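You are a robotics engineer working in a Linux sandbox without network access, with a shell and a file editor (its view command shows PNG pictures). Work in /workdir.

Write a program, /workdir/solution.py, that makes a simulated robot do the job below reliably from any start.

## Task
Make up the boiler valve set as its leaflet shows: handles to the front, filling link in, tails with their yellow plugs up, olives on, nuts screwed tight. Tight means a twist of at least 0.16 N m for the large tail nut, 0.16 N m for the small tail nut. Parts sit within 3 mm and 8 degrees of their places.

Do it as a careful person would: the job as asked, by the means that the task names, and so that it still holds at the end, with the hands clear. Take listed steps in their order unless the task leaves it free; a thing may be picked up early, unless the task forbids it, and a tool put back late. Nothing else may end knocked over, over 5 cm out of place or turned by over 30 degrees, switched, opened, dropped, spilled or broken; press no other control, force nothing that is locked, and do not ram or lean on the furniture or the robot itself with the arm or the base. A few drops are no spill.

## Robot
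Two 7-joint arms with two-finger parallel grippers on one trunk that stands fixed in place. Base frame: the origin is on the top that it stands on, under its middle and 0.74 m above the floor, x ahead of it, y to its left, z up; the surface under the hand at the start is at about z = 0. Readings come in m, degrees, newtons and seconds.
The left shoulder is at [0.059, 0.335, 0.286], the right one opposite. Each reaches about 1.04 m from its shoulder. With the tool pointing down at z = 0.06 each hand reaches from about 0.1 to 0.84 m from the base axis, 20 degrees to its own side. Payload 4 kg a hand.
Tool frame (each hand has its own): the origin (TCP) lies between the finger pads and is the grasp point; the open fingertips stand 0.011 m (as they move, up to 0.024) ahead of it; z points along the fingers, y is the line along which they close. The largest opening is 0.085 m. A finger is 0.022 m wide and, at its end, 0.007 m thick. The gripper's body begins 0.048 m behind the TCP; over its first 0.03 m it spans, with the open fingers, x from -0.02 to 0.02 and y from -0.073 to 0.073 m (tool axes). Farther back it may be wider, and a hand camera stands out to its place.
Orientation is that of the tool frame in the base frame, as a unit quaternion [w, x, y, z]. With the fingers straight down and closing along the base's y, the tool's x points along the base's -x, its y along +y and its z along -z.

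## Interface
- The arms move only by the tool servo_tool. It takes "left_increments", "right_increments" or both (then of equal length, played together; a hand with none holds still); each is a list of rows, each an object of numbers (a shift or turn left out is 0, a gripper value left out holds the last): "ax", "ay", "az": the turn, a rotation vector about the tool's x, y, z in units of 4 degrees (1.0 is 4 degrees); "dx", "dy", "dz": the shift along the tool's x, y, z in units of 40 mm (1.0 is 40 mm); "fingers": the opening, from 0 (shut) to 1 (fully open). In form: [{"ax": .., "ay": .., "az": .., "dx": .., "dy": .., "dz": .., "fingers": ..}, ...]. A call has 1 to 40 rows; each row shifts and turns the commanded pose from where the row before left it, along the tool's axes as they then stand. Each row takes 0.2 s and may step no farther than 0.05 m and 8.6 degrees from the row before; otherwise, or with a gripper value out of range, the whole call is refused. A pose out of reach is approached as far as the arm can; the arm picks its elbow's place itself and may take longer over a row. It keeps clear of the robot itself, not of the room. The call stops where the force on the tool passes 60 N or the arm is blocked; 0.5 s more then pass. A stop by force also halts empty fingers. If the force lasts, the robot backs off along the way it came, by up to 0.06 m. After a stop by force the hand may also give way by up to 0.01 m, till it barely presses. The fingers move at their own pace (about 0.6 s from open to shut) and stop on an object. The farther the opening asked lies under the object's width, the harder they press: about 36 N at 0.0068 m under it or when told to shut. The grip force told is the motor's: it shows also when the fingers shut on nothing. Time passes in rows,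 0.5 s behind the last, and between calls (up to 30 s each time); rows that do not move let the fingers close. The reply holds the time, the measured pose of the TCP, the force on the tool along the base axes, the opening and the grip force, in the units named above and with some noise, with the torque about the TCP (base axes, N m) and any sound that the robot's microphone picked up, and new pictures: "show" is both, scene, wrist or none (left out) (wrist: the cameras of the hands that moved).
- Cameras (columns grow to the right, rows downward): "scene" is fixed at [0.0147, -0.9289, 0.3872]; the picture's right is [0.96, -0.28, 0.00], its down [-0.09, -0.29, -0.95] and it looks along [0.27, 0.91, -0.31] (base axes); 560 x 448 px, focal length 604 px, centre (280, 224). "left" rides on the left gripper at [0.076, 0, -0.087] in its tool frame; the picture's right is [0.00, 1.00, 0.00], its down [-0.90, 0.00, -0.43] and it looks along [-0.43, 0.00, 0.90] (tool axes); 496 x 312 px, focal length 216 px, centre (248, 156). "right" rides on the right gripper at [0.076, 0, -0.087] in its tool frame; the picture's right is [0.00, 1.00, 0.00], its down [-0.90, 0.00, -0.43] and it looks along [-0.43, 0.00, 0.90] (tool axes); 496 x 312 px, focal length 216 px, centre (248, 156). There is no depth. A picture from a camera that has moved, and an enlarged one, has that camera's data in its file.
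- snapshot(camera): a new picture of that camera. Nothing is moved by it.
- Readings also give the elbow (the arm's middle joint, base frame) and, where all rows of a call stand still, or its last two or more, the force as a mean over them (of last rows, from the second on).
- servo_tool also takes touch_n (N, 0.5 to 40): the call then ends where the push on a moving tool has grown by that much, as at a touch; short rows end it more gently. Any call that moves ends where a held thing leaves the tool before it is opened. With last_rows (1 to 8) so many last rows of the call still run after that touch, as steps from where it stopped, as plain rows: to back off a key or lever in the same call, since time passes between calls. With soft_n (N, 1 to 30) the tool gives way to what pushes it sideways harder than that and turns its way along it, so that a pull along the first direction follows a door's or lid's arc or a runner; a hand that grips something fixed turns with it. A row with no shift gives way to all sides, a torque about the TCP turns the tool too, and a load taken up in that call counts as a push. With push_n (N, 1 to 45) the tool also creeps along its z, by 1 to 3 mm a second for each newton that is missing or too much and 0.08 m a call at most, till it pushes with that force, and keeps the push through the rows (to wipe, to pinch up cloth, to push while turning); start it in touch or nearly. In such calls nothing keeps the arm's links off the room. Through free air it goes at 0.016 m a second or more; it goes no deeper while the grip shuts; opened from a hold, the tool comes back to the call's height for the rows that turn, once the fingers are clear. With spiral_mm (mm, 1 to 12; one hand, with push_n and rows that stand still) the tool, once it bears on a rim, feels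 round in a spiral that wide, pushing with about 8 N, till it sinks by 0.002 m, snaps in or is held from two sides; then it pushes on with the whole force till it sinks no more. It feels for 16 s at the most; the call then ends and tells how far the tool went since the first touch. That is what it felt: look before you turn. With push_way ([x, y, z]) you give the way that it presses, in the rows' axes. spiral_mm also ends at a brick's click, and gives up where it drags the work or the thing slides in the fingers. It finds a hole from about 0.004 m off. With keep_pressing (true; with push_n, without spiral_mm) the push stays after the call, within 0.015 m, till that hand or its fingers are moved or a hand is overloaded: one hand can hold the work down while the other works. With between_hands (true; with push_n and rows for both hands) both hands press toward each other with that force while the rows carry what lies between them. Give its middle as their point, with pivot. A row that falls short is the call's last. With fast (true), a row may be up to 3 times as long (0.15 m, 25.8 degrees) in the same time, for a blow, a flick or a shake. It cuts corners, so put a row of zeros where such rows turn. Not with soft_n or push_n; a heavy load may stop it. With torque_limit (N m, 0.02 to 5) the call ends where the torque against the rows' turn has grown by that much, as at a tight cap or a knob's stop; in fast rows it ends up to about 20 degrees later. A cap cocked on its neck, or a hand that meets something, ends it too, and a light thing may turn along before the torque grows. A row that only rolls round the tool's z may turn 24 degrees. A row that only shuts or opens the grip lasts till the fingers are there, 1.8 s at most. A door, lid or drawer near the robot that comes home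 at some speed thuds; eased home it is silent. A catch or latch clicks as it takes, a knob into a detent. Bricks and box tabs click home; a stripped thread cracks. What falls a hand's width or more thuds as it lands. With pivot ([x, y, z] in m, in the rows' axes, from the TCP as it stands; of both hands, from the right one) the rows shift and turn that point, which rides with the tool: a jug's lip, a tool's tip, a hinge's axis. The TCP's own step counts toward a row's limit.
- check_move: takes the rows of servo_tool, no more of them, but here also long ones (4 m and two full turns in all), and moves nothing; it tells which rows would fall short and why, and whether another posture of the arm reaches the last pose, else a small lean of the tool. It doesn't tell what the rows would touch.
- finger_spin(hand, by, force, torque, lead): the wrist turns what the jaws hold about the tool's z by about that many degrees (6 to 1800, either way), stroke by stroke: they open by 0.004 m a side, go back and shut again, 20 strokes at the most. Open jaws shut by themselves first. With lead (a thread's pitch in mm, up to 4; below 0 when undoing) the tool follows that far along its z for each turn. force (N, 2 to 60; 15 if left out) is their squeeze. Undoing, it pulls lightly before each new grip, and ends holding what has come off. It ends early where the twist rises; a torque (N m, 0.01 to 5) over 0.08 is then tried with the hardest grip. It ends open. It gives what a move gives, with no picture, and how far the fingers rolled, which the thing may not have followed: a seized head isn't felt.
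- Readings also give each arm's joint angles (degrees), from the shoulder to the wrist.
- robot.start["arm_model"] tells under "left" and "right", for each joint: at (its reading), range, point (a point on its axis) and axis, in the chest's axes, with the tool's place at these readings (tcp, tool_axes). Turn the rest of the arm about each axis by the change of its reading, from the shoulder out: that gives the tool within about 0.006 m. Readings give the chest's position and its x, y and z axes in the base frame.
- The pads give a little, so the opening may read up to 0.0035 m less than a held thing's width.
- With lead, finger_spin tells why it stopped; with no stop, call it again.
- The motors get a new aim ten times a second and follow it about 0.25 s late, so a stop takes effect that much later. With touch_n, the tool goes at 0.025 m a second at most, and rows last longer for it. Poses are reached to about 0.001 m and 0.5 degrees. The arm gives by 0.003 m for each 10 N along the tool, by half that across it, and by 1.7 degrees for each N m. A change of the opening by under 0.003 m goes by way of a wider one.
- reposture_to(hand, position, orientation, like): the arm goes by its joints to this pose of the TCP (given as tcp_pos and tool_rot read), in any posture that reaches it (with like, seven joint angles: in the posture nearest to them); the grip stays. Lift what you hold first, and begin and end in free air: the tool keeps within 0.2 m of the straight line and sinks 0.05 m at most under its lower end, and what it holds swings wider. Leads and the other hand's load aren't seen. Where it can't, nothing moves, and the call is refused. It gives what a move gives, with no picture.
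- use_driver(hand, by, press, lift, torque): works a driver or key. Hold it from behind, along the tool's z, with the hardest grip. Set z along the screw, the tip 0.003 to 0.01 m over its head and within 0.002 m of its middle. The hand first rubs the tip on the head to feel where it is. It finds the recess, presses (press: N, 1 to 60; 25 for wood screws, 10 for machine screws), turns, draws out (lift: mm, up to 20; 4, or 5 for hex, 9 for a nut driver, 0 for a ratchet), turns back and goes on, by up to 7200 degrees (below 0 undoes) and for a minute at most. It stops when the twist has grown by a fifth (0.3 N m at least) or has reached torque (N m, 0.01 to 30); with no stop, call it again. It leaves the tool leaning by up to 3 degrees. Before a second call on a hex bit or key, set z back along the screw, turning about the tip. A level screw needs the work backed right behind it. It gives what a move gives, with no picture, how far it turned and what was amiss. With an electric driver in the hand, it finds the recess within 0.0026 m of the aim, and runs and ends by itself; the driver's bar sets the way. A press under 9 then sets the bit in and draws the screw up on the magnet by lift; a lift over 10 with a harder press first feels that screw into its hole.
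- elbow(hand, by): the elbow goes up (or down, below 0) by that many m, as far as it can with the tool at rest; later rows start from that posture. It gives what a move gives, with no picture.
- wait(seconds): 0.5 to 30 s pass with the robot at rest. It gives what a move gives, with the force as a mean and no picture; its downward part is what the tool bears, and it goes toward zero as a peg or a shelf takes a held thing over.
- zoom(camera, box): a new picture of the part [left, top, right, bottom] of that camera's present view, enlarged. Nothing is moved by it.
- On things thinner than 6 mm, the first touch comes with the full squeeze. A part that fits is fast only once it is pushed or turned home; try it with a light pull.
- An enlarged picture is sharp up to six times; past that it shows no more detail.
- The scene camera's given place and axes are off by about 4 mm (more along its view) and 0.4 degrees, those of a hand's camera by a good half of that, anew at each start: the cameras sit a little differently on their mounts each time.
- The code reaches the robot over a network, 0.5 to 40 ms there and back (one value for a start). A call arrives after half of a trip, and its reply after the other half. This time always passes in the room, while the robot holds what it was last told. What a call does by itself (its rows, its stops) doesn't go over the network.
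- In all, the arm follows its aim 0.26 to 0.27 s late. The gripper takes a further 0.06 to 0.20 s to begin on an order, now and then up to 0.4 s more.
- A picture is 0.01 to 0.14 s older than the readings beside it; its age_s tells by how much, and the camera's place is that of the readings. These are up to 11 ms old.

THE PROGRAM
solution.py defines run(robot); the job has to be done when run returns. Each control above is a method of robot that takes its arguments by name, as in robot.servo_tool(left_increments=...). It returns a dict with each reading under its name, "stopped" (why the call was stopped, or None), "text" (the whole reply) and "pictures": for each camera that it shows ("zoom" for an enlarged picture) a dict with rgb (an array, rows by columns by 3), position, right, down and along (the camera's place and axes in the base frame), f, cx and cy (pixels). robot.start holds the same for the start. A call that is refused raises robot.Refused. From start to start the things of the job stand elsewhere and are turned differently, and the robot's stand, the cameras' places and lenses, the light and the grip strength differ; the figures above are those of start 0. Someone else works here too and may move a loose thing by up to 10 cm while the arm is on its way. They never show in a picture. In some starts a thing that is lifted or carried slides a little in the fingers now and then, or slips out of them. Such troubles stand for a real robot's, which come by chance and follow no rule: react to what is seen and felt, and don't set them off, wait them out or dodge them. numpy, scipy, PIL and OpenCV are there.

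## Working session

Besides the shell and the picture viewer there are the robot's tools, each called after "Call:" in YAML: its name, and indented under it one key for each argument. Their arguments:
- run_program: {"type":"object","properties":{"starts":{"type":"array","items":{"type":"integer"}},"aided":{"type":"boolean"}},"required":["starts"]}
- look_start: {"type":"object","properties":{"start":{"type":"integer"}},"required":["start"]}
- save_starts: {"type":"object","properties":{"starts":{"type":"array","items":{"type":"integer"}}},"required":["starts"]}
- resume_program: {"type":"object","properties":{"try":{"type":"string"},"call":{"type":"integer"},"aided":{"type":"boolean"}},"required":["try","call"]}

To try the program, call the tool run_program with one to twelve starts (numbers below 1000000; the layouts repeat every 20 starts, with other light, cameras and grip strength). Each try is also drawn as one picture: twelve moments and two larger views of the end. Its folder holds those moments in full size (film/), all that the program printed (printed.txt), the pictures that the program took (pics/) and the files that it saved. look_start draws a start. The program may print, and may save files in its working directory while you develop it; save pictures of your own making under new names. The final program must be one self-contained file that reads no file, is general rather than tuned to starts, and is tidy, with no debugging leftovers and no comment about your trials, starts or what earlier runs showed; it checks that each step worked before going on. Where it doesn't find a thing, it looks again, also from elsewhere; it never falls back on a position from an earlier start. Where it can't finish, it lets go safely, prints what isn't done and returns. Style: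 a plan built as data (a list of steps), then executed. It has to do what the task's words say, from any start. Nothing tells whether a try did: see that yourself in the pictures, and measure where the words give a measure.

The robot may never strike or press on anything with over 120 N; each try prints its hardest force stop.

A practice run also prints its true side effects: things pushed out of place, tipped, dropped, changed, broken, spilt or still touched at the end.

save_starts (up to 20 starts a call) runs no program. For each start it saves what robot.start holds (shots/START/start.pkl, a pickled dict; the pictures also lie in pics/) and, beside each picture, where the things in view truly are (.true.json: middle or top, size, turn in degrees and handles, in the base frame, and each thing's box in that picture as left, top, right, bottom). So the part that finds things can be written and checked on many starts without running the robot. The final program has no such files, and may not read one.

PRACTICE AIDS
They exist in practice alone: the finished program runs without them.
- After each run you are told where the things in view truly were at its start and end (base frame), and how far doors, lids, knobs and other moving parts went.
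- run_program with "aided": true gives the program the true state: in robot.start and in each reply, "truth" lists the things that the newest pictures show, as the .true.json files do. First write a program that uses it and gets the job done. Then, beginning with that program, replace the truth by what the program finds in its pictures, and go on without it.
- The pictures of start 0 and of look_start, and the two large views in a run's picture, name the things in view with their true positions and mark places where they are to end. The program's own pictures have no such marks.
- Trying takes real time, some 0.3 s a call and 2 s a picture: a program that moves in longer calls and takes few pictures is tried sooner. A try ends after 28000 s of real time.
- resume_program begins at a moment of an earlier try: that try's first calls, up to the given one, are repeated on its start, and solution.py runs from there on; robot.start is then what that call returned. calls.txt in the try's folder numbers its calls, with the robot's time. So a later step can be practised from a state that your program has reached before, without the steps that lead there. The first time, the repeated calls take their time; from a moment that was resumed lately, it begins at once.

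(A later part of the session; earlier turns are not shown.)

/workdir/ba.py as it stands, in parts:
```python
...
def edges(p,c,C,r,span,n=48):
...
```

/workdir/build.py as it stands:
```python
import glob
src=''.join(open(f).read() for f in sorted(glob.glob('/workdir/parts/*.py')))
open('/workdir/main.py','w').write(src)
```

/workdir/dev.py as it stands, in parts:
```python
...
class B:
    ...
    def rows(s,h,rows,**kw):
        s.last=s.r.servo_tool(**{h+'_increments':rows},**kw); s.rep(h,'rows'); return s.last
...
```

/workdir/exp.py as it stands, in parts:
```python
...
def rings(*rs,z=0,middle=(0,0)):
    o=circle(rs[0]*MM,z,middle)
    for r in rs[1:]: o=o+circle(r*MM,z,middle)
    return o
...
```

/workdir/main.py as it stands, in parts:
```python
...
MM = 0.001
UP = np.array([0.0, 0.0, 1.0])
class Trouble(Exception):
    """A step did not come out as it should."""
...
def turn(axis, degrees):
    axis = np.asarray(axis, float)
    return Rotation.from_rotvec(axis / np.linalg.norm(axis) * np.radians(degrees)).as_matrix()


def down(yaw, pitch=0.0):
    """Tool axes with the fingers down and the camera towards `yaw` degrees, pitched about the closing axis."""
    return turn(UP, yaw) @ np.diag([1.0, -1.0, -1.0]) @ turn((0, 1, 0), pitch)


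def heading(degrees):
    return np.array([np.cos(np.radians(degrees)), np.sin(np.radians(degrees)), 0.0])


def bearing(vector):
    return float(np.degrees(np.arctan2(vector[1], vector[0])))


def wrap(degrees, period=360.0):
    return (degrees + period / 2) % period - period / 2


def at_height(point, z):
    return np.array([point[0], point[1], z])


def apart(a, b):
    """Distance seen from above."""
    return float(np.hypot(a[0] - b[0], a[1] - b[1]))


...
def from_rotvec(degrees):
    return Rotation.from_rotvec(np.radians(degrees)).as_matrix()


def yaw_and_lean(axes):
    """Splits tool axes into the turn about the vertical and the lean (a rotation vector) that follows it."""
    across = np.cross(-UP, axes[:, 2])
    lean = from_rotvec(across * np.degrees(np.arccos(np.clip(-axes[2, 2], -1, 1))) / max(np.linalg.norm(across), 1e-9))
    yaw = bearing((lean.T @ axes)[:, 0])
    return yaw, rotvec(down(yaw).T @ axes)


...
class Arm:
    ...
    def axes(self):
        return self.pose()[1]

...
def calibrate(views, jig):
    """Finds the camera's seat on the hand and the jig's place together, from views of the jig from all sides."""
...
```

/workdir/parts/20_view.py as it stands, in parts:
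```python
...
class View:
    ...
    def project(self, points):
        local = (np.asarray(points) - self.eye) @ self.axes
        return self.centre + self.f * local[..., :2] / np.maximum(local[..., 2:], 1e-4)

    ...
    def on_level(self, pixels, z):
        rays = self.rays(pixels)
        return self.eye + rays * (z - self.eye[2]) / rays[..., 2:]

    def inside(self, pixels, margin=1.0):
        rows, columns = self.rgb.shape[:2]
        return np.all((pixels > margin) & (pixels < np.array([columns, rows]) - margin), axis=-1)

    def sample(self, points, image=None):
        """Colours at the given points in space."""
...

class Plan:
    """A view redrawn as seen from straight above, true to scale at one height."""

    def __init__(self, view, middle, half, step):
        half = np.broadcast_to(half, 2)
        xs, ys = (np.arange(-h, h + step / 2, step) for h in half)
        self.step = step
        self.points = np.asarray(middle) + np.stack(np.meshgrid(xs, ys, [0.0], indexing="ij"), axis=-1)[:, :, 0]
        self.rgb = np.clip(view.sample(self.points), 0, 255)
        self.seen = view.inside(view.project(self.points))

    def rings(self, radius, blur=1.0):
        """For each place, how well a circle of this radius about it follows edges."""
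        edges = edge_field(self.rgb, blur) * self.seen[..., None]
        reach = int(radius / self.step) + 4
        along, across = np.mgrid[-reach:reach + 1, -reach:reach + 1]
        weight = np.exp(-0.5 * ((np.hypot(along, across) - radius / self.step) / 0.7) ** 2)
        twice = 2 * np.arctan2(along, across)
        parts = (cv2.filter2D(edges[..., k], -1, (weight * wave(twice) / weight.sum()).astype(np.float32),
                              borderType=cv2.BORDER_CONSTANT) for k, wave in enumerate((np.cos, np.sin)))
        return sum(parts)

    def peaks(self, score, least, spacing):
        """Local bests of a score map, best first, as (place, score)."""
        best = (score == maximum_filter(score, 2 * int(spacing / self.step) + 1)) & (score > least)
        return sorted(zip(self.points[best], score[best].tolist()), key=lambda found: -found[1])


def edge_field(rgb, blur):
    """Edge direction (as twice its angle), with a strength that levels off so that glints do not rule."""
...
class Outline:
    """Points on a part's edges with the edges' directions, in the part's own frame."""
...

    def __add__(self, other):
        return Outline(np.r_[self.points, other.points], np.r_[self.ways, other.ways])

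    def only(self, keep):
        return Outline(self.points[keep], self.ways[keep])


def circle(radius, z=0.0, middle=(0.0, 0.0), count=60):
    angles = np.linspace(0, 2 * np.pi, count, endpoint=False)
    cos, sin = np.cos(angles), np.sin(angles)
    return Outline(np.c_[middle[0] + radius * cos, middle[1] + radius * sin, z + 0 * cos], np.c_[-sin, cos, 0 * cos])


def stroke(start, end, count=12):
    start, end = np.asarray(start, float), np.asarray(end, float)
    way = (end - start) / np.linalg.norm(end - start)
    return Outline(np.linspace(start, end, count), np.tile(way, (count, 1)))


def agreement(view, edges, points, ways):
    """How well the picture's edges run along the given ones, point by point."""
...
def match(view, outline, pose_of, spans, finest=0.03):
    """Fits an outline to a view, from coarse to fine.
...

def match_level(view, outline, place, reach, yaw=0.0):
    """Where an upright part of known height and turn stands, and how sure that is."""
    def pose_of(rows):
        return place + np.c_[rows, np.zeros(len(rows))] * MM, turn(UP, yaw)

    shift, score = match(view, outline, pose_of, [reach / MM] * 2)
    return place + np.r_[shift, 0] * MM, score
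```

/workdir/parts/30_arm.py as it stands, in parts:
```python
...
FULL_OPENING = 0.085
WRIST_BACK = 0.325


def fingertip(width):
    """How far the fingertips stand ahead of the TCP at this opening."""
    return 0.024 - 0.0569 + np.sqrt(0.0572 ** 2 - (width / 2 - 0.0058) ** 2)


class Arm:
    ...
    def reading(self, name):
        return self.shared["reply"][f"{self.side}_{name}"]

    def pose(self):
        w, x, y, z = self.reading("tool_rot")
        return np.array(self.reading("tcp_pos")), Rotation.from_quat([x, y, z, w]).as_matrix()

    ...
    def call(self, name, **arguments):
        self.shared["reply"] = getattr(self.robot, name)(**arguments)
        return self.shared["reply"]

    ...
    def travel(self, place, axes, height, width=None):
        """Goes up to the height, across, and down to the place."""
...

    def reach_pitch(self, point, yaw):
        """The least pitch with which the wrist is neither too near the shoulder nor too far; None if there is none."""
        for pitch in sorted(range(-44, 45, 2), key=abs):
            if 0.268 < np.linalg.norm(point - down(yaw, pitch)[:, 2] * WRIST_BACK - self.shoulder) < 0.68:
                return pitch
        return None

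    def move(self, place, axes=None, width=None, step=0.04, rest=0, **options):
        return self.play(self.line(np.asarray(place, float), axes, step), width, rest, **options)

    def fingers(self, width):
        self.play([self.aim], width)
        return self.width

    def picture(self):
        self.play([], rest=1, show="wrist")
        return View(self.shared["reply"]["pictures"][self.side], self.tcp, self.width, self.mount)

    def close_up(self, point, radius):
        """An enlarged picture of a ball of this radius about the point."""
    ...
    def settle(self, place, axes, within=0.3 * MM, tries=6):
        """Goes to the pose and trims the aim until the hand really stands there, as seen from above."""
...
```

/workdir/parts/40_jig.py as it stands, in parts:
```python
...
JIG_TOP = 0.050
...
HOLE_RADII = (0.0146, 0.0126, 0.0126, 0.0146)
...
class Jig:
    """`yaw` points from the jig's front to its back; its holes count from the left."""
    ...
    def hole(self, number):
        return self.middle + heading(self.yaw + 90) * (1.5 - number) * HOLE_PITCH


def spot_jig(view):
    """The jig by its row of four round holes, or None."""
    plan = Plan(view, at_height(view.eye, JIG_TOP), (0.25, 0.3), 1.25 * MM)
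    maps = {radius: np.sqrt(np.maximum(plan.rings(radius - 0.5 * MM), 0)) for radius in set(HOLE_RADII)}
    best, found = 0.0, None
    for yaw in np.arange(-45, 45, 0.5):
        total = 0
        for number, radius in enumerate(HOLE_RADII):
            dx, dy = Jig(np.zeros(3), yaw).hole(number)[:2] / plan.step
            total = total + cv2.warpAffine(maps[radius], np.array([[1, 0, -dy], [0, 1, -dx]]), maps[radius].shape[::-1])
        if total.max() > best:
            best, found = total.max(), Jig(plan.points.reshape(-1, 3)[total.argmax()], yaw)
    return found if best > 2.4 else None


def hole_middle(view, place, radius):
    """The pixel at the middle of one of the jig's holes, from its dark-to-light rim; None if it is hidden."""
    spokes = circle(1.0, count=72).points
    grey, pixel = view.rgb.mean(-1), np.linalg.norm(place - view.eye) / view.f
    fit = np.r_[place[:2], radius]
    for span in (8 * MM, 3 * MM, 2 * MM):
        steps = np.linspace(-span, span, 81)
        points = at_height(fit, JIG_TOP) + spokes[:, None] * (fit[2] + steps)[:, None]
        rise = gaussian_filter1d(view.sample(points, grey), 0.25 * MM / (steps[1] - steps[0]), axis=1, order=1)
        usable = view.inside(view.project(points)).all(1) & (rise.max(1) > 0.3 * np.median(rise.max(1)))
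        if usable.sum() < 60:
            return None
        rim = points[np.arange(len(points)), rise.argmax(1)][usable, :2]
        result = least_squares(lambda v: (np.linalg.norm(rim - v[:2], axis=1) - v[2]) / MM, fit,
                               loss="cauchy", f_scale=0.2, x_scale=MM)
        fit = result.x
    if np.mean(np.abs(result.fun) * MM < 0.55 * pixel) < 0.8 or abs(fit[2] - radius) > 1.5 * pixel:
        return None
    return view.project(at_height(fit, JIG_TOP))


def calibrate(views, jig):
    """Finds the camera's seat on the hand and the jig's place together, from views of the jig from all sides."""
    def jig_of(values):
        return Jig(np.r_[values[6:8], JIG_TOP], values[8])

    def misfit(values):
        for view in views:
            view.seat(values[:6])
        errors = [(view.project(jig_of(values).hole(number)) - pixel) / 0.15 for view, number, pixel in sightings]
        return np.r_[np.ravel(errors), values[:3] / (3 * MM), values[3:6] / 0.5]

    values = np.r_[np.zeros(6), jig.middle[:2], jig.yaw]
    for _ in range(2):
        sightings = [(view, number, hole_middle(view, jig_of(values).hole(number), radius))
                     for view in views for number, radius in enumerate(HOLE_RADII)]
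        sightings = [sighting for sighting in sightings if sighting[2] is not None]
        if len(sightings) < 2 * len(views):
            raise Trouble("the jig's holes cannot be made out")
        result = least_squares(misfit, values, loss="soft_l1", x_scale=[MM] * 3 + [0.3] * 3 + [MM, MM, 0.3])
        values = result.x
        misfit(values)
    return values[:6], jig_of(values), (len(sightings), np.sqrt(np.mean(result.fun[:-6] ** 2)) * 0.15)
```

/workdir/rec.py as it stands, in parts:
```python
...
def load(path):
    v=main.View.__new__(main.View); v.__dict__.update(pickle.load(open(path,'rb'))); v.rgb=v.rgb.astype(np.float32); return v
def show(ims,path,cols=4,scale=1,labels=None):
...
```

View /workdir/tmp/m.png

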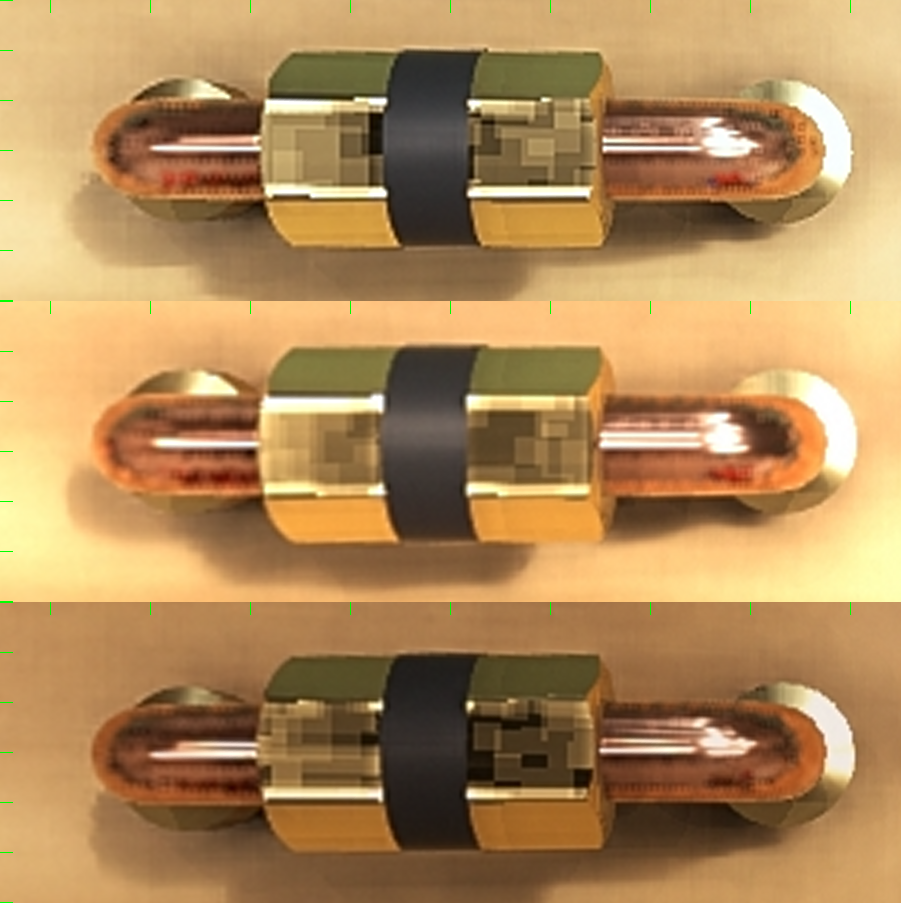

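```bash
cd /workdir && python3 - <<'EOF'
s=open('parts/20_view.py').read()
a=s.index("class Plan:"); b=s.index("    def peaks(")
s=s[:a]+'''class Plan:
    """A view redrawn as seen from straight above, true to scale at one height."""

    def __init__(self, view, middle, half, step):
        xs, ys = (np.arange(-h, h + step / 2, step) for h in np.broadcast_to(half, 2))
        self.step = step
        self.points = np.asarray(middle) + np.stack(np.meshgrid(xs, ys, [0.0], indexing="ij"), axis=-1)[:, :, 0]
        self.rgb = np.clip(view.sample(self.points), 0, 255)
        self.seen = view.inside(view.project(self.points))
        self.edges = edge_field(self.rgb, 1.0) * self.seen[..., None]

    def follows(self, outline, yaw=0.0):
        """For each place, how well the outline would follow edges if it stood there."""
        points, ways = (rows @ turn(UP, yaw).T for rows in (outline.points / self.step, outline.ways))
        reach = int(np.abs(points[:, :2]).max()) + 3
        along, across = (np.exp(-(np.arange(-reach, reach + 1) - points[:, [k]]) ** 2) for k in (0, 1))
        twice = 2 * np.arctan2(ways[:, [1]], -ways[:, [0]])
        kernels = ((along * wave(twice)).T @ across / (np.pi * len(points)) for wave in (np.cos, np.sin))
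        return sum(cv2.filter2D(self.edges[..., k], -1, kernel.astype(np.float32), borderType=cv2.BORDER_CONSTANT)
                   for k, kernel in enumerate(kernels))

'''+s[b:]
a=s.index("def circle("); b=s.index("def stroke(")
s=s[:b]+'''def rings(*radii):
    return joined(circle(radius * MM) for radius in radii)


'''+s[b:]
s=s.replace('''    def __add__(self, other):
        return Outline(np.r_[self.points, other.points], np.r_[self.ways, other.ways])

    def only(self, keep):
        return Outline(self.points[keep], self.ways[keep])
''','''    def only(self, keep):
        return Outline(self.points[keep], self.ways[keep])

    def moved(self, shift, axes=np.eye(3)):
        return Outline(np.asarray(shift) + self.points @ axes.T, self.ways @ axes.T)


def joined(outlines):
    outlines = list(outlines)
    return Outline(np.vstack([each.points for each in outlines]), np.vstack([each.ways for each in outlines]))
''')
s=s.replace('''def circle(radius, z=0.0, middle=(0.0, 0.0), count=60):
    angles = np.linspace(0, 2 * np.pi, count, endpoint=False)
    cos, sin = np.cos(angles), np.sin(angles)
    return Outline(np.c_[middle[0] + radius * cos, middle[1] + radius * sin, z + 0 * cos], np.c_[-sin, cos, 0 * cos])
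''','''def circle(radius, count=60):
    angles = np.linspace(0, 2 * np.pi, count, endpoint=False)
    cos, sin = np.cos(angles), np.sin(angles)
    return Outline(radius * np.c_[cos, sin, 0 * cos], np.c_[-sin, cos, 0 * cos])
''')
a=s.index("def match_level(")
s=s[:a]+'''def match_level(view, outline, place, reach, yaw=0.0, swing=0.0):
    """Place and yaw of an upright part of known height, searched within `reach` and `swing`, and how sure that is."""
    scale = np.degrees(MM / np.abs(outline.points[:, :2]).max())

    def pose_of(rows):
        yaws = yaw + scale * rows[:, 2:].sum(1, keepdims=True)
        return place + np.c_[rows[:, :2], np.zeros(len(rows))] * MM, from_rotvec(yaws * UP)

    best, score = match(view, outline, pose_of, [reach / MM] * 2 + [swing / scale] * (swing > 0))
    return place + np.r_[best[:2], 0] * MM, yaw + scale * best[2:].sum(), score


HUES = {"red": (0, 13, 0.55), "blue": (222, 18, 0.5), "yellow": (46, 10, 0.6), "brass": (38, 32, 0.22)}


def coloured(rgb, colour):
    """Which pixels have this colour."""
    middle, spread, least = HUES[colour]
    hue, saturation, value = np.moveaxis(cv2.cvtColor(np.clip(rgb, 0, 255).astype(np.float32), cv2.COLOR_RGB2HSV), -1, 0)
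    return (np.abs(wrap(hue - middle)) < spread) & (saturation > least) & (value > 35)
'''
open('parts/20_view.py','w').write(s)

s=open('parts/40_jig.py').read()
a=s.index("def spot_jig("); b=s.index("def hole_middle(")
s=s[:a]+'''def spot_jig(view, tops):
    """The jig by the row of round tops that its four places show (height and outline of each), or None."""
    maps = []
    for height, outline in tops:
        plan = Plan(view, at_height(view.eye, height), (0.25, 0.3), MM)
        maps.append(np.sqrt(np.maximum(plan.follows(outline), 0)))
    best, found = 0.0, None
    for yaw in np.arange(-45, 45, 0.5):
        total = 0
        for number, scores in enumerate(maps):
            dx, dy = Jig(np.zeros(3), yaw).hole(number)[:2] / plan.step
            total = total + cv2.warpAffine(scores, np.array([[1, 0, -dy], [0, 1, -dx]]), scores.shape[::-1])
        if total.max() > best:
            best, found = total.max(), Jig(at_height(plan.points.reshape(-1, 3)[total.argmax()], JIG_TOP), yaw)
    return found if best > 2.2 else None


'''+s[b:]
s=s.replace("    return values[:6], jig_of(values), (len(sightings), np.sqrt(np.mean(result.fun[:-6] ** 2)) * 0.15)","    return values[:6], jig_of(values)")
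open('parts/40_jig.py','w').write(s)
EOF
cat > parts/50_parts.py <<'EOF'


# ---------------------------------------------------------------- the parts

@dataclass(frozen=True)
class Part:
    """Heights and lengths count from the middle of the part's top (of the link: the middle of its body)."""
    name: str
    family: str
    rim: tuple
    rough: tuple
    waiting: float
    fitted: float
    length: float
    width: float
    cover: float
    colour: str = ""


def valve(size, colour):
    rim, width = {"large": ((12.0, 12.95), 0.026), "small": ((8.5, 9.5), 0.0232)}[size]
    return Part(f"{size} {colour} valve", "valve", rim, rim, 0.092, 0.1033, 0.087, width, 0.028, colour)


def tail(size):
    rim, rough, width = {"large": ((7.95, 9.2), (9.2, 11.0), 0.0218), "small": ((4.45, 5.7), (5.7, 7.5), 0.0148)}[size]
    return Part(f"{size} tail", "tail", rim, rough, 0.097, 0.181, 0.092, width, 0.034)


def olive(size):
    rim, rough, width = {"large": ((11.2, 11.95), (8.8, 12.2), 0.0245), "small": ((7.7, 8.45), (5.4, 8.7), 0.0176)}[size]
    return Part(f"{size} olive", "olive", rim, rough, 0.032, 0.1103, 0.007, width, 0.0085)


def nut(size):
    rim, width = {"large": ((11.55, 14.35), 0.032), "small": ((8.1, 10.4), 0.0237)}[size]
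    return Part(f"{size} nut", "nut", rim, rim, 0.0355, 0.1205, 0.0185, width, 0.009)


LINK = Part("filling link", "link", (), (), 0.042, 0.105, 0.036, 0.0194, 0.012)
PORT_RIM, PORT_TOP, PORT_BEHIND = (7.05, 8.4), 0.080, 0.0334
HANDLE_BELOW = 0.028
NUT_SHOULDER = 0.0035


def hexagon(across_flats):
    """With corners along x."""
    corners = [heading(60 * k) * across_flats / np.sqrt(3) for k in range(7)]
    return joined(stroke(0.9 * a + 0.1 * b, 0.1 * a + 0.9 * b) for a, b in zip(corners, corners[1:]))


def link_outline(flat=False):
    """Body, band, pipe and collars from above, with the length along y; `flat` leaves out what depends on the slant."""
    corners = np.array([(9.7, 0, 0), (4.8, 0, 8.4), (-4.8, 0, 8.4), (-9.7, 0, 0)]) * MM
    band = circle(9.8 * MM, 32).moved((0, 0, 0), turn((1, 0, 0), 90))
    collar = circle(7.5 * MM, 32)
    pieces = []
    for way in (heading(90), heading(-90)):
        pieces += [stroke(corner + 5 * MM * way, corner + 15 * MM * way, 8) for corner in corners[::3 if flat else 1]]
        pieces += [stroke(a + 16 * MM * way, b + 16 * MM * way, 5) for a, b in zip(corners, corners[1:])]
        pieces += [stroke((x, 0, 0) + 18 * MM * way, (x, 0, 0) + 30 * MM * way) for x in (-5 * MM, 5 * MM)]
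        pieces.append(band.only(band.points[:, 2] > MM).moved(4 * MM * way))
        if not flat:
            pieces.append(collar.only(np.abs(collar.points[:, 0]) > 5.5 * MM).moved(33 * MM * way - 17 * MM * UP))
    return joined(pieces)


def outline_of(part):
    return link_outline() if part.family == "link" else rings(*part.rim)


def candidates(part, views, middle):
    """Where the part may be waiting, as (place, yaw), likeliest first; two of the views must agree."""
    plans = [Plan(view, at_height(middle, part.waiting), (0.22, 0.3), 0.8 * MM) for view in views]
    outline, yaws = (link_outline(flat=True), range(-90, 90, 6)) if part.family == "link" else (rings(*part.rough), [0])
    scores = np.array([np.sort([plan.follows(outline, yaw) for plan in plans], axis=0)[-2] for yaw in yaws])
    found = []
    for place, _ in plans[0].peaks(scores.max(0), 0.2, 0.008)[:8]:
        row, column = np.round((place - plans[0].points[0, 0])[:2] / plans[0].step).astype(int)
        if not part.colour or any(handle_yaw(view, place, part.colour) is not None for view in views):
            found.append((place, yaws[scores[:, row, column].argmax()]))
    return found


def handle_yaw(view, top, colour):
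    """The bearing from an upright valve's handle to its axis, or None where no handle of that colour shows."""
    plan = Plan(view, top - HANDLE_BELOW * UP, 0.04, 0.4 * MM)
    points = (plan.points - top)[coloured(plan.rgb, colour) & plan.seen][:, :2]
    points = points[np.abs(np.linalg.norm(points, axis=1) - 0.027) < 0.011]
    if len(points) * (plan.step / MM) ** 2 < 80:
        return None
    across = np.linalg.eigh(np.cov(points.T))[1][:, 0]
    return bearing(across * -np.sign(across @ points.mean(0)))


def recognise(view, part, place, yaw, reach):
    """Place and yaw of the part if it stands upright within reach of this place, else None."""
    if part.family == "link":
        place, yaw, score = match_level(view, link_outline(), place, reach, yaw, 10)
        return (place, yaw) if score > 0.33 else None
    place, _, score = match_level(view, outline_of(part), place, reach)
    if score < 0.45:
        return None
    if part.family == "valve":
        yaw = handle_yaw(view, place, part.colour)
    elif part.family == "nut":
        _, yaw, score = match_level(view, hexagon(part.width), place - NUT_SHOULDER * UP, 0.3 * MM, 0, 30)
        yaw = yaw if score > 0.3 else None
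    return None if yaw is None else (place, yaw)
EOF
python3 build.py; sed -i '/^def rings/,/^    return o/d' exp.py; cat > t2.py <<'EOF'
from exp import *
import glob,time
def part_of(name):
    w=name.split()
    return LINK if 'link' in name else valve(w[0],w[1].split('-')[0]) if w[-1]=='valve' else {'tail':tail,'olive':olive,'nut':nut}[w[-1]](w[0])
def top_of(t,p):
    c=np.r_[t['centre'][:2],p.waiting]
    return c+heading(t['yaw']+90)*(0.0045 if 'red' in t['name'] else -0.008) if p.family=='valve' else c
ALL=[valve(s,c) for s in('large','small') for c in ('red','blue')]+[f(s) for f in (tail,olive,nut) for s in ('large','small')]+[LINK]
if __name__=='__main__':
  for n in range(1,7):
    j0=spot_jig(load(f'runs/019_start{n}/v/start.pkl'),[(JIG_TOP,circle(r-0.0005)) for r in HOLE_RADII]); print(n,j0)
    out=[];t0=time.time()
    for f in sorted(glob.glob(f'runs/019_start{n}/v/h_*.pkl')):
        v=load(f); t=v.truth; p=part_of(t['name']); c=top_of(t,p)
        r=recognise(v,p,c+[0.002,-0.001,0],t['yaw']+94,0.005)
        if r is None: out.append(p.name+' NONE'); continue
        if p.family in('valve','link','nut'): out.append('%s %.1f'%(p.family[0],wrap(r[1]-t['yaw']-(90 if p.family!='nut' else 0),60 if p.family=='nut' else 360)))
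        if p.family=='link': out.append('(%.2f)'%match_level(v,link_outline(),r[0],0.001,r[1])[2])
        for q in ALL:
            if q!=p and q.family!='link':
                c2=v.on_level(v.project(c),q.waiting)
                if recognise(v,q,c2,0,0.005): out.append(f'[{p.name} as {q.name}]')
    print('  ',' '.join(out),'%.0fs'%(time.time()-t0))
    T=pickle.load(open(f'runs/019_start{n}/truth.pkl','rb'))[0]; out=[]
    for p in ALL[:4]+[LINK]:
        t0=time.time(); C=candidates(p,[load(f'runs/019_start{n}/v/sur_l{k}.pkl') for k in range(3)],(0.33,0.33))
        t=[t for t in T if t['name'].split()[-1]in('valve','link') and part_of(t['name'])==p][0]
        out.append(str([(i,y) for i,(c,y) in enumerate(C) if apart(c,top_of(t,p))<0.004])+'/%d'%len(C))
    print('  ',' '.join(out),'%.1fs'%(time.time()-t0))
EOF
python3 t2.py
```

```text
1 Jig(middle=array([ 0.33, -0.07,  0.05]), yaw=np.float64(0.0))
   v 0.3 [small red valve as large tail] [small red valve as large olive] v 0.4 [small blue valve as large tail] [small blue valve as large olive] v 0.5 large blue valve NONE [small tail as large olive] [small tail as small olive] [small tail as large olive] [small tail as small olive] filling link NONE n -0.0 [large nut as large olive] n -0.7 [large nut as large olive] n 0.3 [small nut as small olive] n -0.8 [small nut as large olive] [small nut as small olive] 6s
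   [(0, 0)]/2 [(0, 0)]/4 [(0, 0)]/3 [(0, 0)]/3 [(0, 6)]/1 3.6s
2 Jig(middle=array([0.28, 0.03, 0.05]), yaw=np.float64(0.0))
   v 0.1 [small blue valve as large tail] [small blue valve as large olive] v -0.7 [small red valve as large tail] [small red valve as large olive] [small red valve as large nut] large blue valve NONE large red valve NONE [large olive as small nut] [large olive as small nut] [small tail as large olive] [small tail as small olive] [small tail as large olive] [small tail as small olive] l -0.1 (0.55) n 0.3 [large nut as large olive] n -0.4 [large nut as small tail] [large nut as large olive] n -0.4 [small nut as small tail] [small nut as large olive] [small nut as small olive] n 0.2 [small nut as small tail] [small nut as large olive] [small nut as small olive] [large tail as large olive] [large tail as large nut] [large tail as large olive] [large tail as large nut] 5s
   []/1 [(0, 0)]/2 [(0, 0)]/1 [(0, 0)]/2 [(0, 0)]/1 3.5s
3 Jig(middle=array([ 0.33, -0.07,  0.05]), yaw=np.float64(0.0))
   v -0.9 [small red valve as large tail] [small red valve as large olive] [small red valve as large nut] v -1.4 [small blue valve as large tail] [small blue valve as large olive] v -0.8 large blue valve NONE [large olive as small tail] [large olive as small nut] [large olive as small tail] [large olive as small nut] filling link NONE n 0.5 [large nut as large olive] n -1.0 [small nut as small tail] [small nut as large olive] [small nut as small olive] n 0.6 [small nut as small tail] [small nut as large olive] [small nut as small olive] [large tail as large olive] [large tail as large olive] [large tail as large nut] 5s
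   [(0, 0)]/2 [(0, 0)]/2 [(0, 0)]/3 [(0, 0)]/2 [(0, 0)]/1 3.7s
4 Jig(middle=array([0.34, 0.03, 0.05]), yaw=np.float64(0.0))
   v -1.4 [small red valve as large tail] [small red valve as large olive] [small red valve as large nut] v -0.1 [small blue valve as large tail] [small blue valve as large olive] large red valve NONE large blue valve NONE [large olive as small nut] [large olive as small nut] [small tail as small olive] [small tail as small olive] l 0.1 (0.55) n -0.6 [large nut as large olive] n 0.3 [large nut as large olive] n -0.2 [small nut as small tail] [small nut as large olive] [small nut as small olive] n 0.1 [small nut as small tail] [small nut as large olive] [small nut as small olive] [large tail as large olive] [large tail as large olive] 5s
   []/1 [(0, 0)]/2 [(0, 0)]/3 [(0, 0)]/2 [(0, 6)]/1 3.7s
5 Jig(middle=array([ 0.34, -0.02,  0.05]), yaw=np.float64(0.0))
   v 0.2 [small blue valve as large tail] [small blue valve as large olive] v 0.1 [small red valve as large tail] [small red valve as large olive] large blue valve NONE v -0.1 [large olive as small tail] [large olive as small nut] [large olive as small nut] l 0.3 (0.51) n 0.3 [large nut as large olive] n 0.2 [large nut as large olive] n 0.9 [small nut as small tail] [small nut as large olive] [small nut as small olive] n 1.0 [small nut as small tail] [small nut as large olive] [small nut as small olive] [large tail as large olive] 5s
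   [(0, 0)]/4 [(0, 0)]/3 [(0, 0)]/3 [(0, 0)]/2 [(0, -6)]/1 3.7s
6 Jig(middle=array([ 0.34, -0.12,  0.05]), yaw=np.float64(0.0))
   v 0.3 [small red valve as large tail] [small red valve as large olive] [small red valve as large nut] v 1.9 [small blue valve as large tail] [small blue valve as large olive] v -0.5 v -0.5 [large olive as small tail] [large olive as small nut] [large olive as small tail] [large olive as small nut] small tail NONE small tail NONE filling link NONE small olive NONE large nut NONE large nut NONE small nut NONE small nut NONE large tail NONE large tail NONE 3s
   [(0, 0)]/2 []/0 [(0, 0)]/3 []/1 [(0, 0)]/1 3.7s
```

```bash
cd /workdir && cat > t3.py <<'EOF'
from t2 import *
ims=[]
for n in range(1,7):
    T=pickle.load(open(f'runs/019_start{n}/truth.pkl','rb'))[0]
    for name in ('large red','small blue'):
      t=[t for t in T if name in t['name']][0]; p=part_of(t['name']); c=top_of(t,p)
      for k in (0,2):
        P=Plan(load(f'runs/019_start{n}/v/sur_l{k}.pkl'),c-UP*HANDLE_BELOW,0.04,0.0005); m=coloured(P.rgb,p.colour)
        im=P.rgb.copy(); im2=im.copy(); im2[m]=(0,255,0); ims.append(np.hstack([im,im2]))
        if k==2:
            h=cv2.cvtColor(P.rgb[30:38,55:105].astype(np.float32),cv2.COLOR_RGB2HSV).reshape(-1,3); print(n,name,np.percentile(wrap(h[:,0]),[25,50,75]),np.percentile(h[:,1],[25,50,75]),np.median(h[:,2]))
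show(ims,'tmp/m.png',4,0.9)
EOF
python3 t3.py
```

```text
1 large red [5.89 7.21 8.78] [0.59 0.63 0.67] 239.16003
1 small blue [-129.63 -125.98 -113.81] [0.35 0.45 0.5 ] 177.01958
2 large red [ 8.96 16.91 35.91] [0.12 0.3  0.44] 244.81674
2 small blue [-150.78 -146.85 -145.14] [0.36 0.4  0.43] 245.00734
3 large red [1.92 2.98 5.01] [0.49 0.61 0.81] 217.21242
3 small blue [-144.02 -141.28 -139.82] [0.53 0.58 0.66] 245.63176
4 large red [3.11 4.3  6.3 ] [0.33 0.37 0.42] 225.28593
4 small blue [-141.84 -139.39 -138.12] [0.39 0.51 0.55] 236.66446
5 large red [5.79 6.88 9.03] [0.48 0.52 0.57] 246.70871
5 small blue [-142.15 -139.74 -137.68] [0.39 0.43 0.48] 245.31714
6 large red [4.62 5.73 6.71] [0.47 0.52 0.56] 247.97711
6 small blue [-136.91 -135.35 -132.53] [0.54 0.61 0.68] 213.07706
```

View /workdir/tmp/m.png

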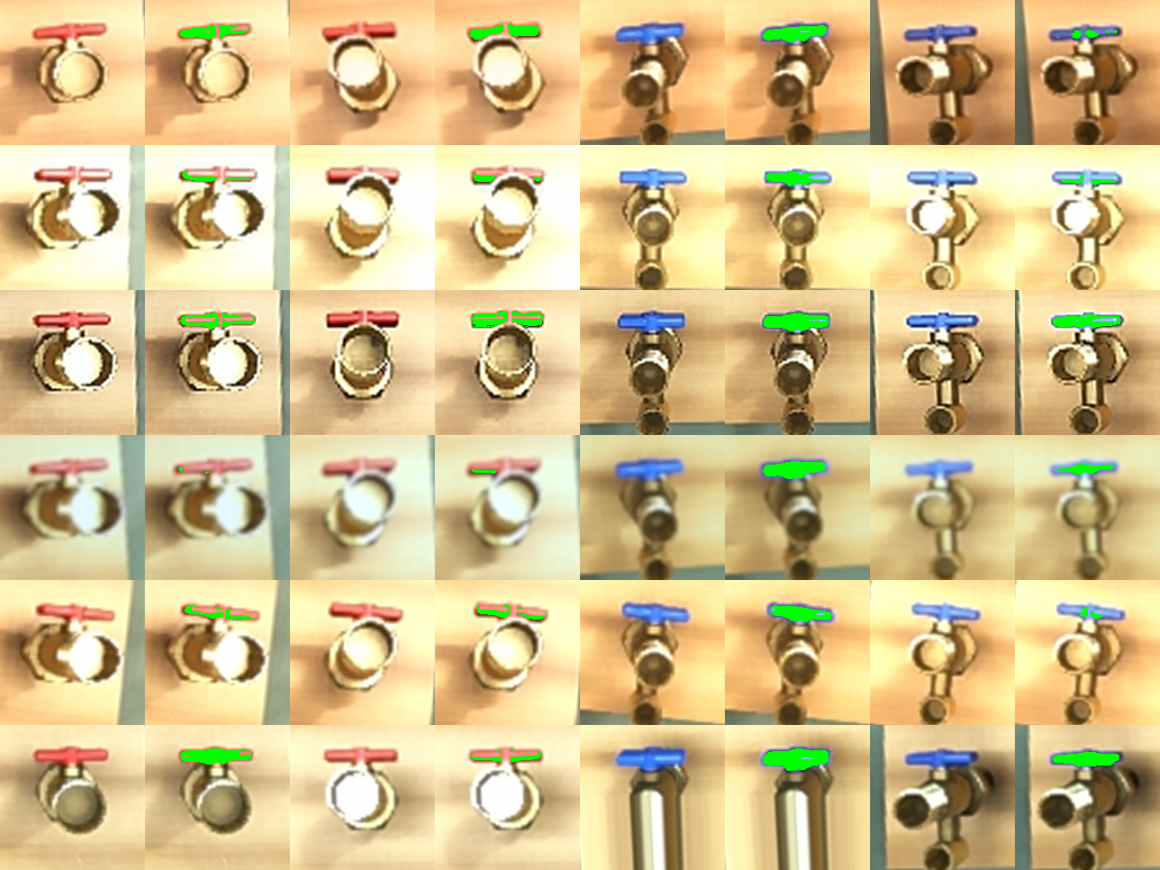

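```bash
cd /workdir && python3 - <<'EOF'
s=open('parts/20_view.py').read()
s=s.replace('"red": (0, 13, 0.55), "blue": (222, 18, 0.5)','"red": (0, 12, 0.28), "blue": (222, 20, 0.3)')
open('parts/20_view.py','w').write(s)
s=open('parts/50_parts.py').read()
a=s.index("def handle_yaw(")
s=s[:a]+'''def handle_yaw(view, top, colour):
    """The bearing from an upright valve's handle to its axis, or None where no handle of that colour shows."""
    bar = joined(stroke((-HANDLE_OUT + x, -17 * MM, 0), (-HANDLE_OUT + x, 17 * MM, 0), 18) for x in (-2 * MM, 0, 2 * MM))
    yaws = np.arange(-180, 180, 2)
    points = top - HANDLE_BELOW * UP + bar.points @ np.swapaxes(from_rotvec(yaws[:, None] * UP), 1, 2)
    share = gaussian_filter1d(coloured(view.sample(points), colour).mean(1), 1.5, mode="wrap")
    return float(yaws[share.argmax()]) if share.max() > 0.3 else None


def exact_handle_yaw(view, top, yaw):
    sides = joined(stroke((x, 6 * MM * way, 0), (x, 17 * MM * way, 0)) for x in (-3 * MM, 3 * MM) for way in (-1, 1))
    ends = joined(stroke((-2 * MM, y, 0), (2 * MM, y, 0), 5) for y in (-19 * MM, 19 * MM))
    middle = top - HANDLE_BELOW * UP - HANDLE_OUT * heading(yaw)
    return match_level(view, joined([sides, ends]), middle, 3 * MM, yaw, 10)[1]


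def hex_yaw(view, top, across_flats):
    """The bearing of a corner of the hexagon under this top, or None if the thing is round."""
    outline, edges, yaws = hexagon(across_flats), edge_field(view.rgb, 1.5), np.arange(0, 60, 0.5)
    axes = np.swapaxes(from_rotvec(yaws[:, None] * UP), 1, 2)
    scores = agreement(view, edges, top - NUT_SHOULDER * UP + outline.points @ axes, outline.ways @ axes).mean(1)
    scores = gaussian_filter1d(scores, 3, mode="wrap")
    return float(yaws[scores.argmax()]) if scores.max() > 0.3 and np.ptp(scores) > 0.2 else None


def recognise(view, part, place, yaw, reach):
    """Place and yaw of the part if it stands upright within reach of this place, else None."""
    if part.family == "link":
        place, yaw, score = match_level(view, link_outline(), place, reach, yaw, 10)
        return (place, yaw) if score > 0.36 else None
    place, _, score = match_level(view, outline_of(part), place, reach)
    if score < 0.45:
        return None
    if part.family == "valve":
        yaw = handle_yaw(view, place, part.colour)
        yaw = None if yaw is None else exact_handle_yaw(view, place, yaw)
    elif part.family == "nut":
        yaw = hex_yaw(view, place, part.width)
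    elif part.family == "olive" and any(hex_yaw(view, place + 3.5 * MM * UP, size) is not None for size in (0.0237, 0.032)):
        yaw = None
    return None if yaw is None else (place, yaw)
'''
s=s.replace("HANDLE_BELOW = 0.028","HANDLE_BELOW, HANDLE_OUT = 0.030, 0.022")
open('parts/50_parts.py','w').write(s)

s=open('parts/30_arm.py').read()
s=s.replace('''    def reach_pitch(''','''    def cross(self, place, axes, width):
        """Takes the empty hand high over to the place by the joints, which also brings the elbow back on top."""
        way = 1 if self.side == "right" else -1
        if apart(self.aim[0], place) > 0.15 or abs(self.reading("joint angles")[2]) > 40:
            self.move(at_height(self.aim[0], max(self.aim[0][2], CROSSING)), step=0.03)
            outward, yaw = self.outward(place), yaw_and_lean(axes)[0]
            x, y, z, w = Rotation.from_matrix(axes).as_quat().tolist()
            self.call("reposture_to", hand=self.side, position=at_height(place, max(place[2], CROSSING)).tolist(),
                      orientation=[w, x, y, z], like=[way * outward, 10, 0, 110, 0, 60, way * wrap(yaw - outward)])
            self.aim = self.pose()
        return self.travel(place, axes, min(CROSSING, max(self.aim[0][2], place[2])), width)

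    def reach_pitch(''')
s=s.replace("WRIST_BACK = 0.325","WRIST_BACK = 0.325\nCROSSING = 0.26")
open('parts/30_arm.py','w').write(s)
EOF
cat > parts/60_job.py <<'EOF'


# ---------------------------------------------------------------- the job

@dataclass(frozen=True)
class Step:
    part: Part
    station: int


VALVES = (valve("large", "red"), valve("small", "red"), valve("small", "blue"), valve("large", "blue"))
SIZES = ("large", "small", "small", "large")
PLAN = ([Step(part, station) for station, part in enumerate(VALVES)] + [Step(LINK, 2)]
        + [Step(make(size), station) for make in (tail, olive, nut) for station, size in enumerate(SIZES)])

LOOK_POINT = np.array([0.03, 0.0, 0.062])
LOOKOUTS = ((0.34, 0.24), (0.26, 0.33), (0.34, 0.42))
CALIBRATION_POSES = ((180, 0.13, -0.02), (90, 0.17, -0.01), (0, 0.13, -0.02), (0, 0.2, 0.04), (-80, 0.17, -0.01))


@dataclass
class Hold:
    """A part's top and axes in the tool's frame."""
    place: np.ndarray
    axes: np.ndarray


class Job:
    def __init__(self, robot):
        shared = {"reply": robot.start}
        self.robot = robot
        self.left, self.right = Arm(robot, "left", shared), Arm(robot, "right", shared)
        self.jig = None
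        self.tops = [(JIG_TOP, circle(radius - 0.3 * MM)) for radius in HOLE_RADII]
        self.surveys = {}
        self.taken = []

    def way(self, arm):
        return 1 if arm is self.left else -1

    def park(self, arm):
        place = np.array([0.40, 0.55 * self.way(arm), 0.32])
        if apart(arm.tcp, place) > 0.01:
            arm.cross(place, down(0), FULL_OPENING / 2)

    def take_turn(self, arm):
        self.park(self.left if arm is self.right else self.right)

    def get_ready(self):
        for arm in (self.right, self.left):
            self.take_turn(arm)
            if self.jig is None:
                self.jig = spot_jig(arm.picture(), self.tops)
            views = []
            for k, (yaw, height, offset) in enumerate(CALIBRATION_POSES):
                yaw *= -self.way(arm)
                go = arm.cross if k == 0 else lambda place, axes, width: arm.move(place, axes, width)
                go(at_height(self.jig.middle + heading(yaw) * offset, height), down(yaw), FULL_OPENING)
                views.append(arm.picture())
            arm.mount, self.jig = calibrate(views, self.jig)

    # finding

    def survey(self, arm, way):
        if way not in self.surveys:
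            views = []
            for x, y in LOOKOUTS:
                arm.cross(np.array([x, y * way, 0.29]), down(0, 15), FULL_OPENING)
                views.append(arm.picture())
            self.surveys[way] = views
        return self.surveys[way]

    def look(self, arm, point, axes, radius, width=None):
        """A close-up of the point from just above it, with an empty hand."""
        arm.cross(point - axes @ LOOK_POINT, axes, width)
        return arm.close_up(point, radius)

    def find(self, arm, part):
        way = 1 if part.family in ("valve", "link") else -1
        for place, yaw in candidates(part, self.survey(arm, way), (0.33, 0.33 * way)):
            if any(np.linalg.norm(place - gone) < 0.008 for gone in self.taken):
                continue
            facing = yaw + 90 if part.family == "link" else 0
            axes = down(facing, arm.reach_pitch(place, facing))
            view = self.look(arm, place, axes, 0.045 if part.family in ("valve", "link") else 0.03, part.width + 0.02)
            found = recognise(view, part, place, yaw, 0.008)
            if found:
                return found
        raise Trouble(f"the {part.name} is not to be seen")

    # picking

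    def grasp_yaw(self, arm, part, place, yaw):
        if part.family == "nut":
            return min((yaw + 60 * k for k in range(-3, 3)), key=lambda option: abs(wrap(option - arm.outward(place))))
        return {"valve": yaw, "link": yaw + 90}.get(part.family, 0)

    def pick(self, arm, part, place, yaw):
        facing = self.grasp_yaw(arm, part, place, yaw)
        axes = down(facing, arm.reach_pitch(place, facing))
        grip = place - UP * part.cover / 2 - axes[:, 2] * (fingertip(part.width) - part.cover / 2)
        opening = part.width + (0.012 if part.family in ("nut", "olive") else 0.02)
        arm.move(grip + UP * (part.cover + 0.008), axes, opening)
        arm.move(grip + UP * MM, step=0.008)
        arm.settle(grip, axes)
        if abs(arm.fingers(0) - part.width) > 1.5 * MM:
            raise Trouble(f"the fingers did not close on the {part.name}")
        tcp, axes = arm.pose()
        self.taken.append(place)
        hold = Hold(axes.T @ (place - tcp) * (1, 0, 1), axes.T @ turn(UP, facing if part.family != "link" else yaw))
        self.debug("gripped", arm, part, hold)
        arm.move(arm.aim[0] + UP * 0.02, step=0.007)
        self.check_hold(arm, part)
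        return hold

    def check_hold(self, arm, part):
        if abs(arm.width - part.width) > 3.5 * MM:
            raise Trouble(f"the {part.name} slipped out of the fingers")

    # fitting

    def target(self, step):
        """The point to look at for this step, and its outline."""
        if step.part.family == "link":
            middle = (self.jig.hole(2) + self.jig.hole(3)) / 2 + heading(self.jig.yaw) * PORT_BEHIND
            return at_height(middle, PORT_TOP), joined(rings(*PORT_RIM).moved((0, y, 0)) for y in (-0.033, 0.033))
        height, outline = self.tops[step.station]
        return at_height(self.jig.hole(step.station), height), outline

    def fit(self, arm, step, hold):
        part = step.part
        point, outline = self.target(step)
        yaw = self.jig.yaw + (90 if part.family == "nut" else 0)
        axes = turn(UP, yaw) @ hold.axes.T
        offset = -axes @ hold.place

        def above(point, gap):
            return point + UP * (part.length + gap) + offset

        clear = max(0.115, *(height for height, _ in self.tops)) if part.family != "tail" else 0.115
        aside = -heading(self.jig.yaw if part.family != "nut" else yaw) * 0.04
        arm.travel(above(at_height(point + aside, clear), 0.012), axes, 0)
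        self.check_hold(arm, part)
        view = arm.close_up(point, 0.05 if part.family == "link" else 0.025)
        point, seen_yaw, score = match_level(view, outline, point, 0.005, self.jig.yaw, 4 * (part.family == "link"))
        self.debug("target", arm, part, hold, (point * 1000, seen_yaw, score))
        if score < 0.35:
            raise Trouble(f"the place for the {part.name} is not to be seen")
        if part.family == "link":
            axes = turn(UP, seen_yaw) @ hold.axes.T
            offset = -axes @ hold.place
        arm.move(above(at_height(point, clear), 0.012), axes)
        arm.move(above(point, 0.005), step=0.01)
        arm.settle(above(point, 0.004), axes)
        self.debug("hover", arm, part, hold)
        self.check_hold(arm, part)
        seat = part.fitted + offset[2]
        arm.move(at_height(arm.aim[0], seat - 0.003), step=0.003, touch_n=7)
        self.debug("down", arm, part, hold, (arm.tcp[2] - seat) * 1000)
        if arm.tcp[2] - seat > (0.006 if part.family == "olive" else 0.002):
            raise Trouble(f"the {part.name} does not go home")
        arm.fingers(part.width + 0.008)
        if part.family == "nut":
            arm.move(arm.aim[0] + UP * 0.02)
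            return self.tighten(arm, part, point)
        arm.move(at_height(arm.aim[0], max(0.205, part.fitted + 0.03) if part.family != "valve" else 0.15), step=0.02)
        if part.family in ("valve", "tail"):
            self.tops[step.station] = (part.fitted, outline_of(part))

    def tighten(self, arm, part, top):
        raise NotImplementedError

    def debug(self, *what):
        pass

    def do(self, step):
        arm = self.left if step.part.family == "valve" else self.right
        self.take_turn(arm)
        self.fit(arm, step, self.pick(arm, step.part, *self.find(arm, step.part)))
EOF
python3 build.py; python3 t2.py 2>&1 | cut -c1-900 | sed 's/\[[a-z ]*valve as [a-z ]*\]//g; s/\[[a-z]* tail as [a-z ]*\]//g; s/\[[a-z ]* as [a-z]* tail\]//g' | tr -s ' '
```

```text
1 Jig(middle=array([ 0.33, -0.07, 0.05]), yaw=np.float64(0.0))
 v 0.4 small blue valve NONE large red valve NONE large blue valve NONE filling link NONE n 0.0 [large nut as large olive] n -0.5 [large nut as large olive] n 0.0 [small nut as small olive] n 0.0 [small nut as large olive] [small nut as small olive] 6s
 [(0, 0)]/2 [(0, 0)]/3 [(0, 0)]/3 [(0, 0)]/3 [(0, 6)]/1 3.5s
2 Jig(middle=array([0.28, 0.03, 0.05]), yaw=np.float64(0.0))
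 small blue valve NONE v 0.8 large blue valve NONE large red valve NONE l -0.1 (0.55) n 0.5 [large nut as large olive] n 0.0 [large nut as large olive] n -0.5 [small nut as large olive] [small nut as small olive] n 0.0 [small nut as large olive] [small nut as small olive] 5s
 [(0, 0)]/2 [(0, 0)]/2 [(0, 0)]/1 [(0, 0)]/2 [(0, 0)]/1 3.6s
3 Jig(middle=array([ 0.33, -0.07, 0.05]), yaw=np.float64(0.0))
 v -0.7 small blue valve NONE large red valve NONE large blue valve NONE filling link NONE n 0.0 [large nut as large olive] n -0.5 [small nut as large olive] [small nut as small olive] n -0.5 [small nut as large olive] [small nut as small olive] 5s
 [(0, 0)]/2 [(0, 0)]/2 [(0, 0)]/3 [(0, 0)]/2 [(0, 0)]/1 3.7s
4 Jig(middle=array([0.34, 0.03, 0.05]), yaw=np.float64(0.0))
 v -0.1 small blue valve NONE large red valve NONE large blue valve NONE l 0.1 (0.55) n 0.0 [large nut as large olive] n 0.0 [large nut as large olive] n 0.0 [small nut as large olive] [small nut as small olive] n 0.0 [small nut as large olive] [small nut as small olive] 5s
 [(0, 0)]/2 [(0, 0)]/2 [(0, 0)]/4 [(0, 0)]/2 [(0, 6)]/1 3.6s
5 Jig(middle=array([ 0.34, -0.02, 0.05]), yaw=np.float64(0.0))
 small blue valve NONE v 0.0 large blue valve NONE large red valve NONE l 0.3 (0.51) n 0.0 [large nut as large olive] n 0.5 [large nut as large olive] n 1.0 [small nut as large olive] [small nut as small olive] n 0.5 [small nut as large olive] [small nut as small olive] 5s
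 [(0, 0)]/4 [(0, 0)]/2 [(0, 0)]/3 [(0, 0)]/2 [(0, -6)]/1 3.6s
6 Jig(middle=array([ 0.34, -0.12, 0.05]), yaw=np.float64(0.0))
 v 0.1 v 0.8 large red valve NONE large blue valve NONE small tail NONE small tail NONE filling link NONE small olive NONE large nut NONE large nut NONE small nut NONE small nut NONE large tail NONE large tail NONE 2s
 [(0, 0)]/2 []/0 [(0, 0)]/3 []/1 [(0, 0)]/1 3.5s
```

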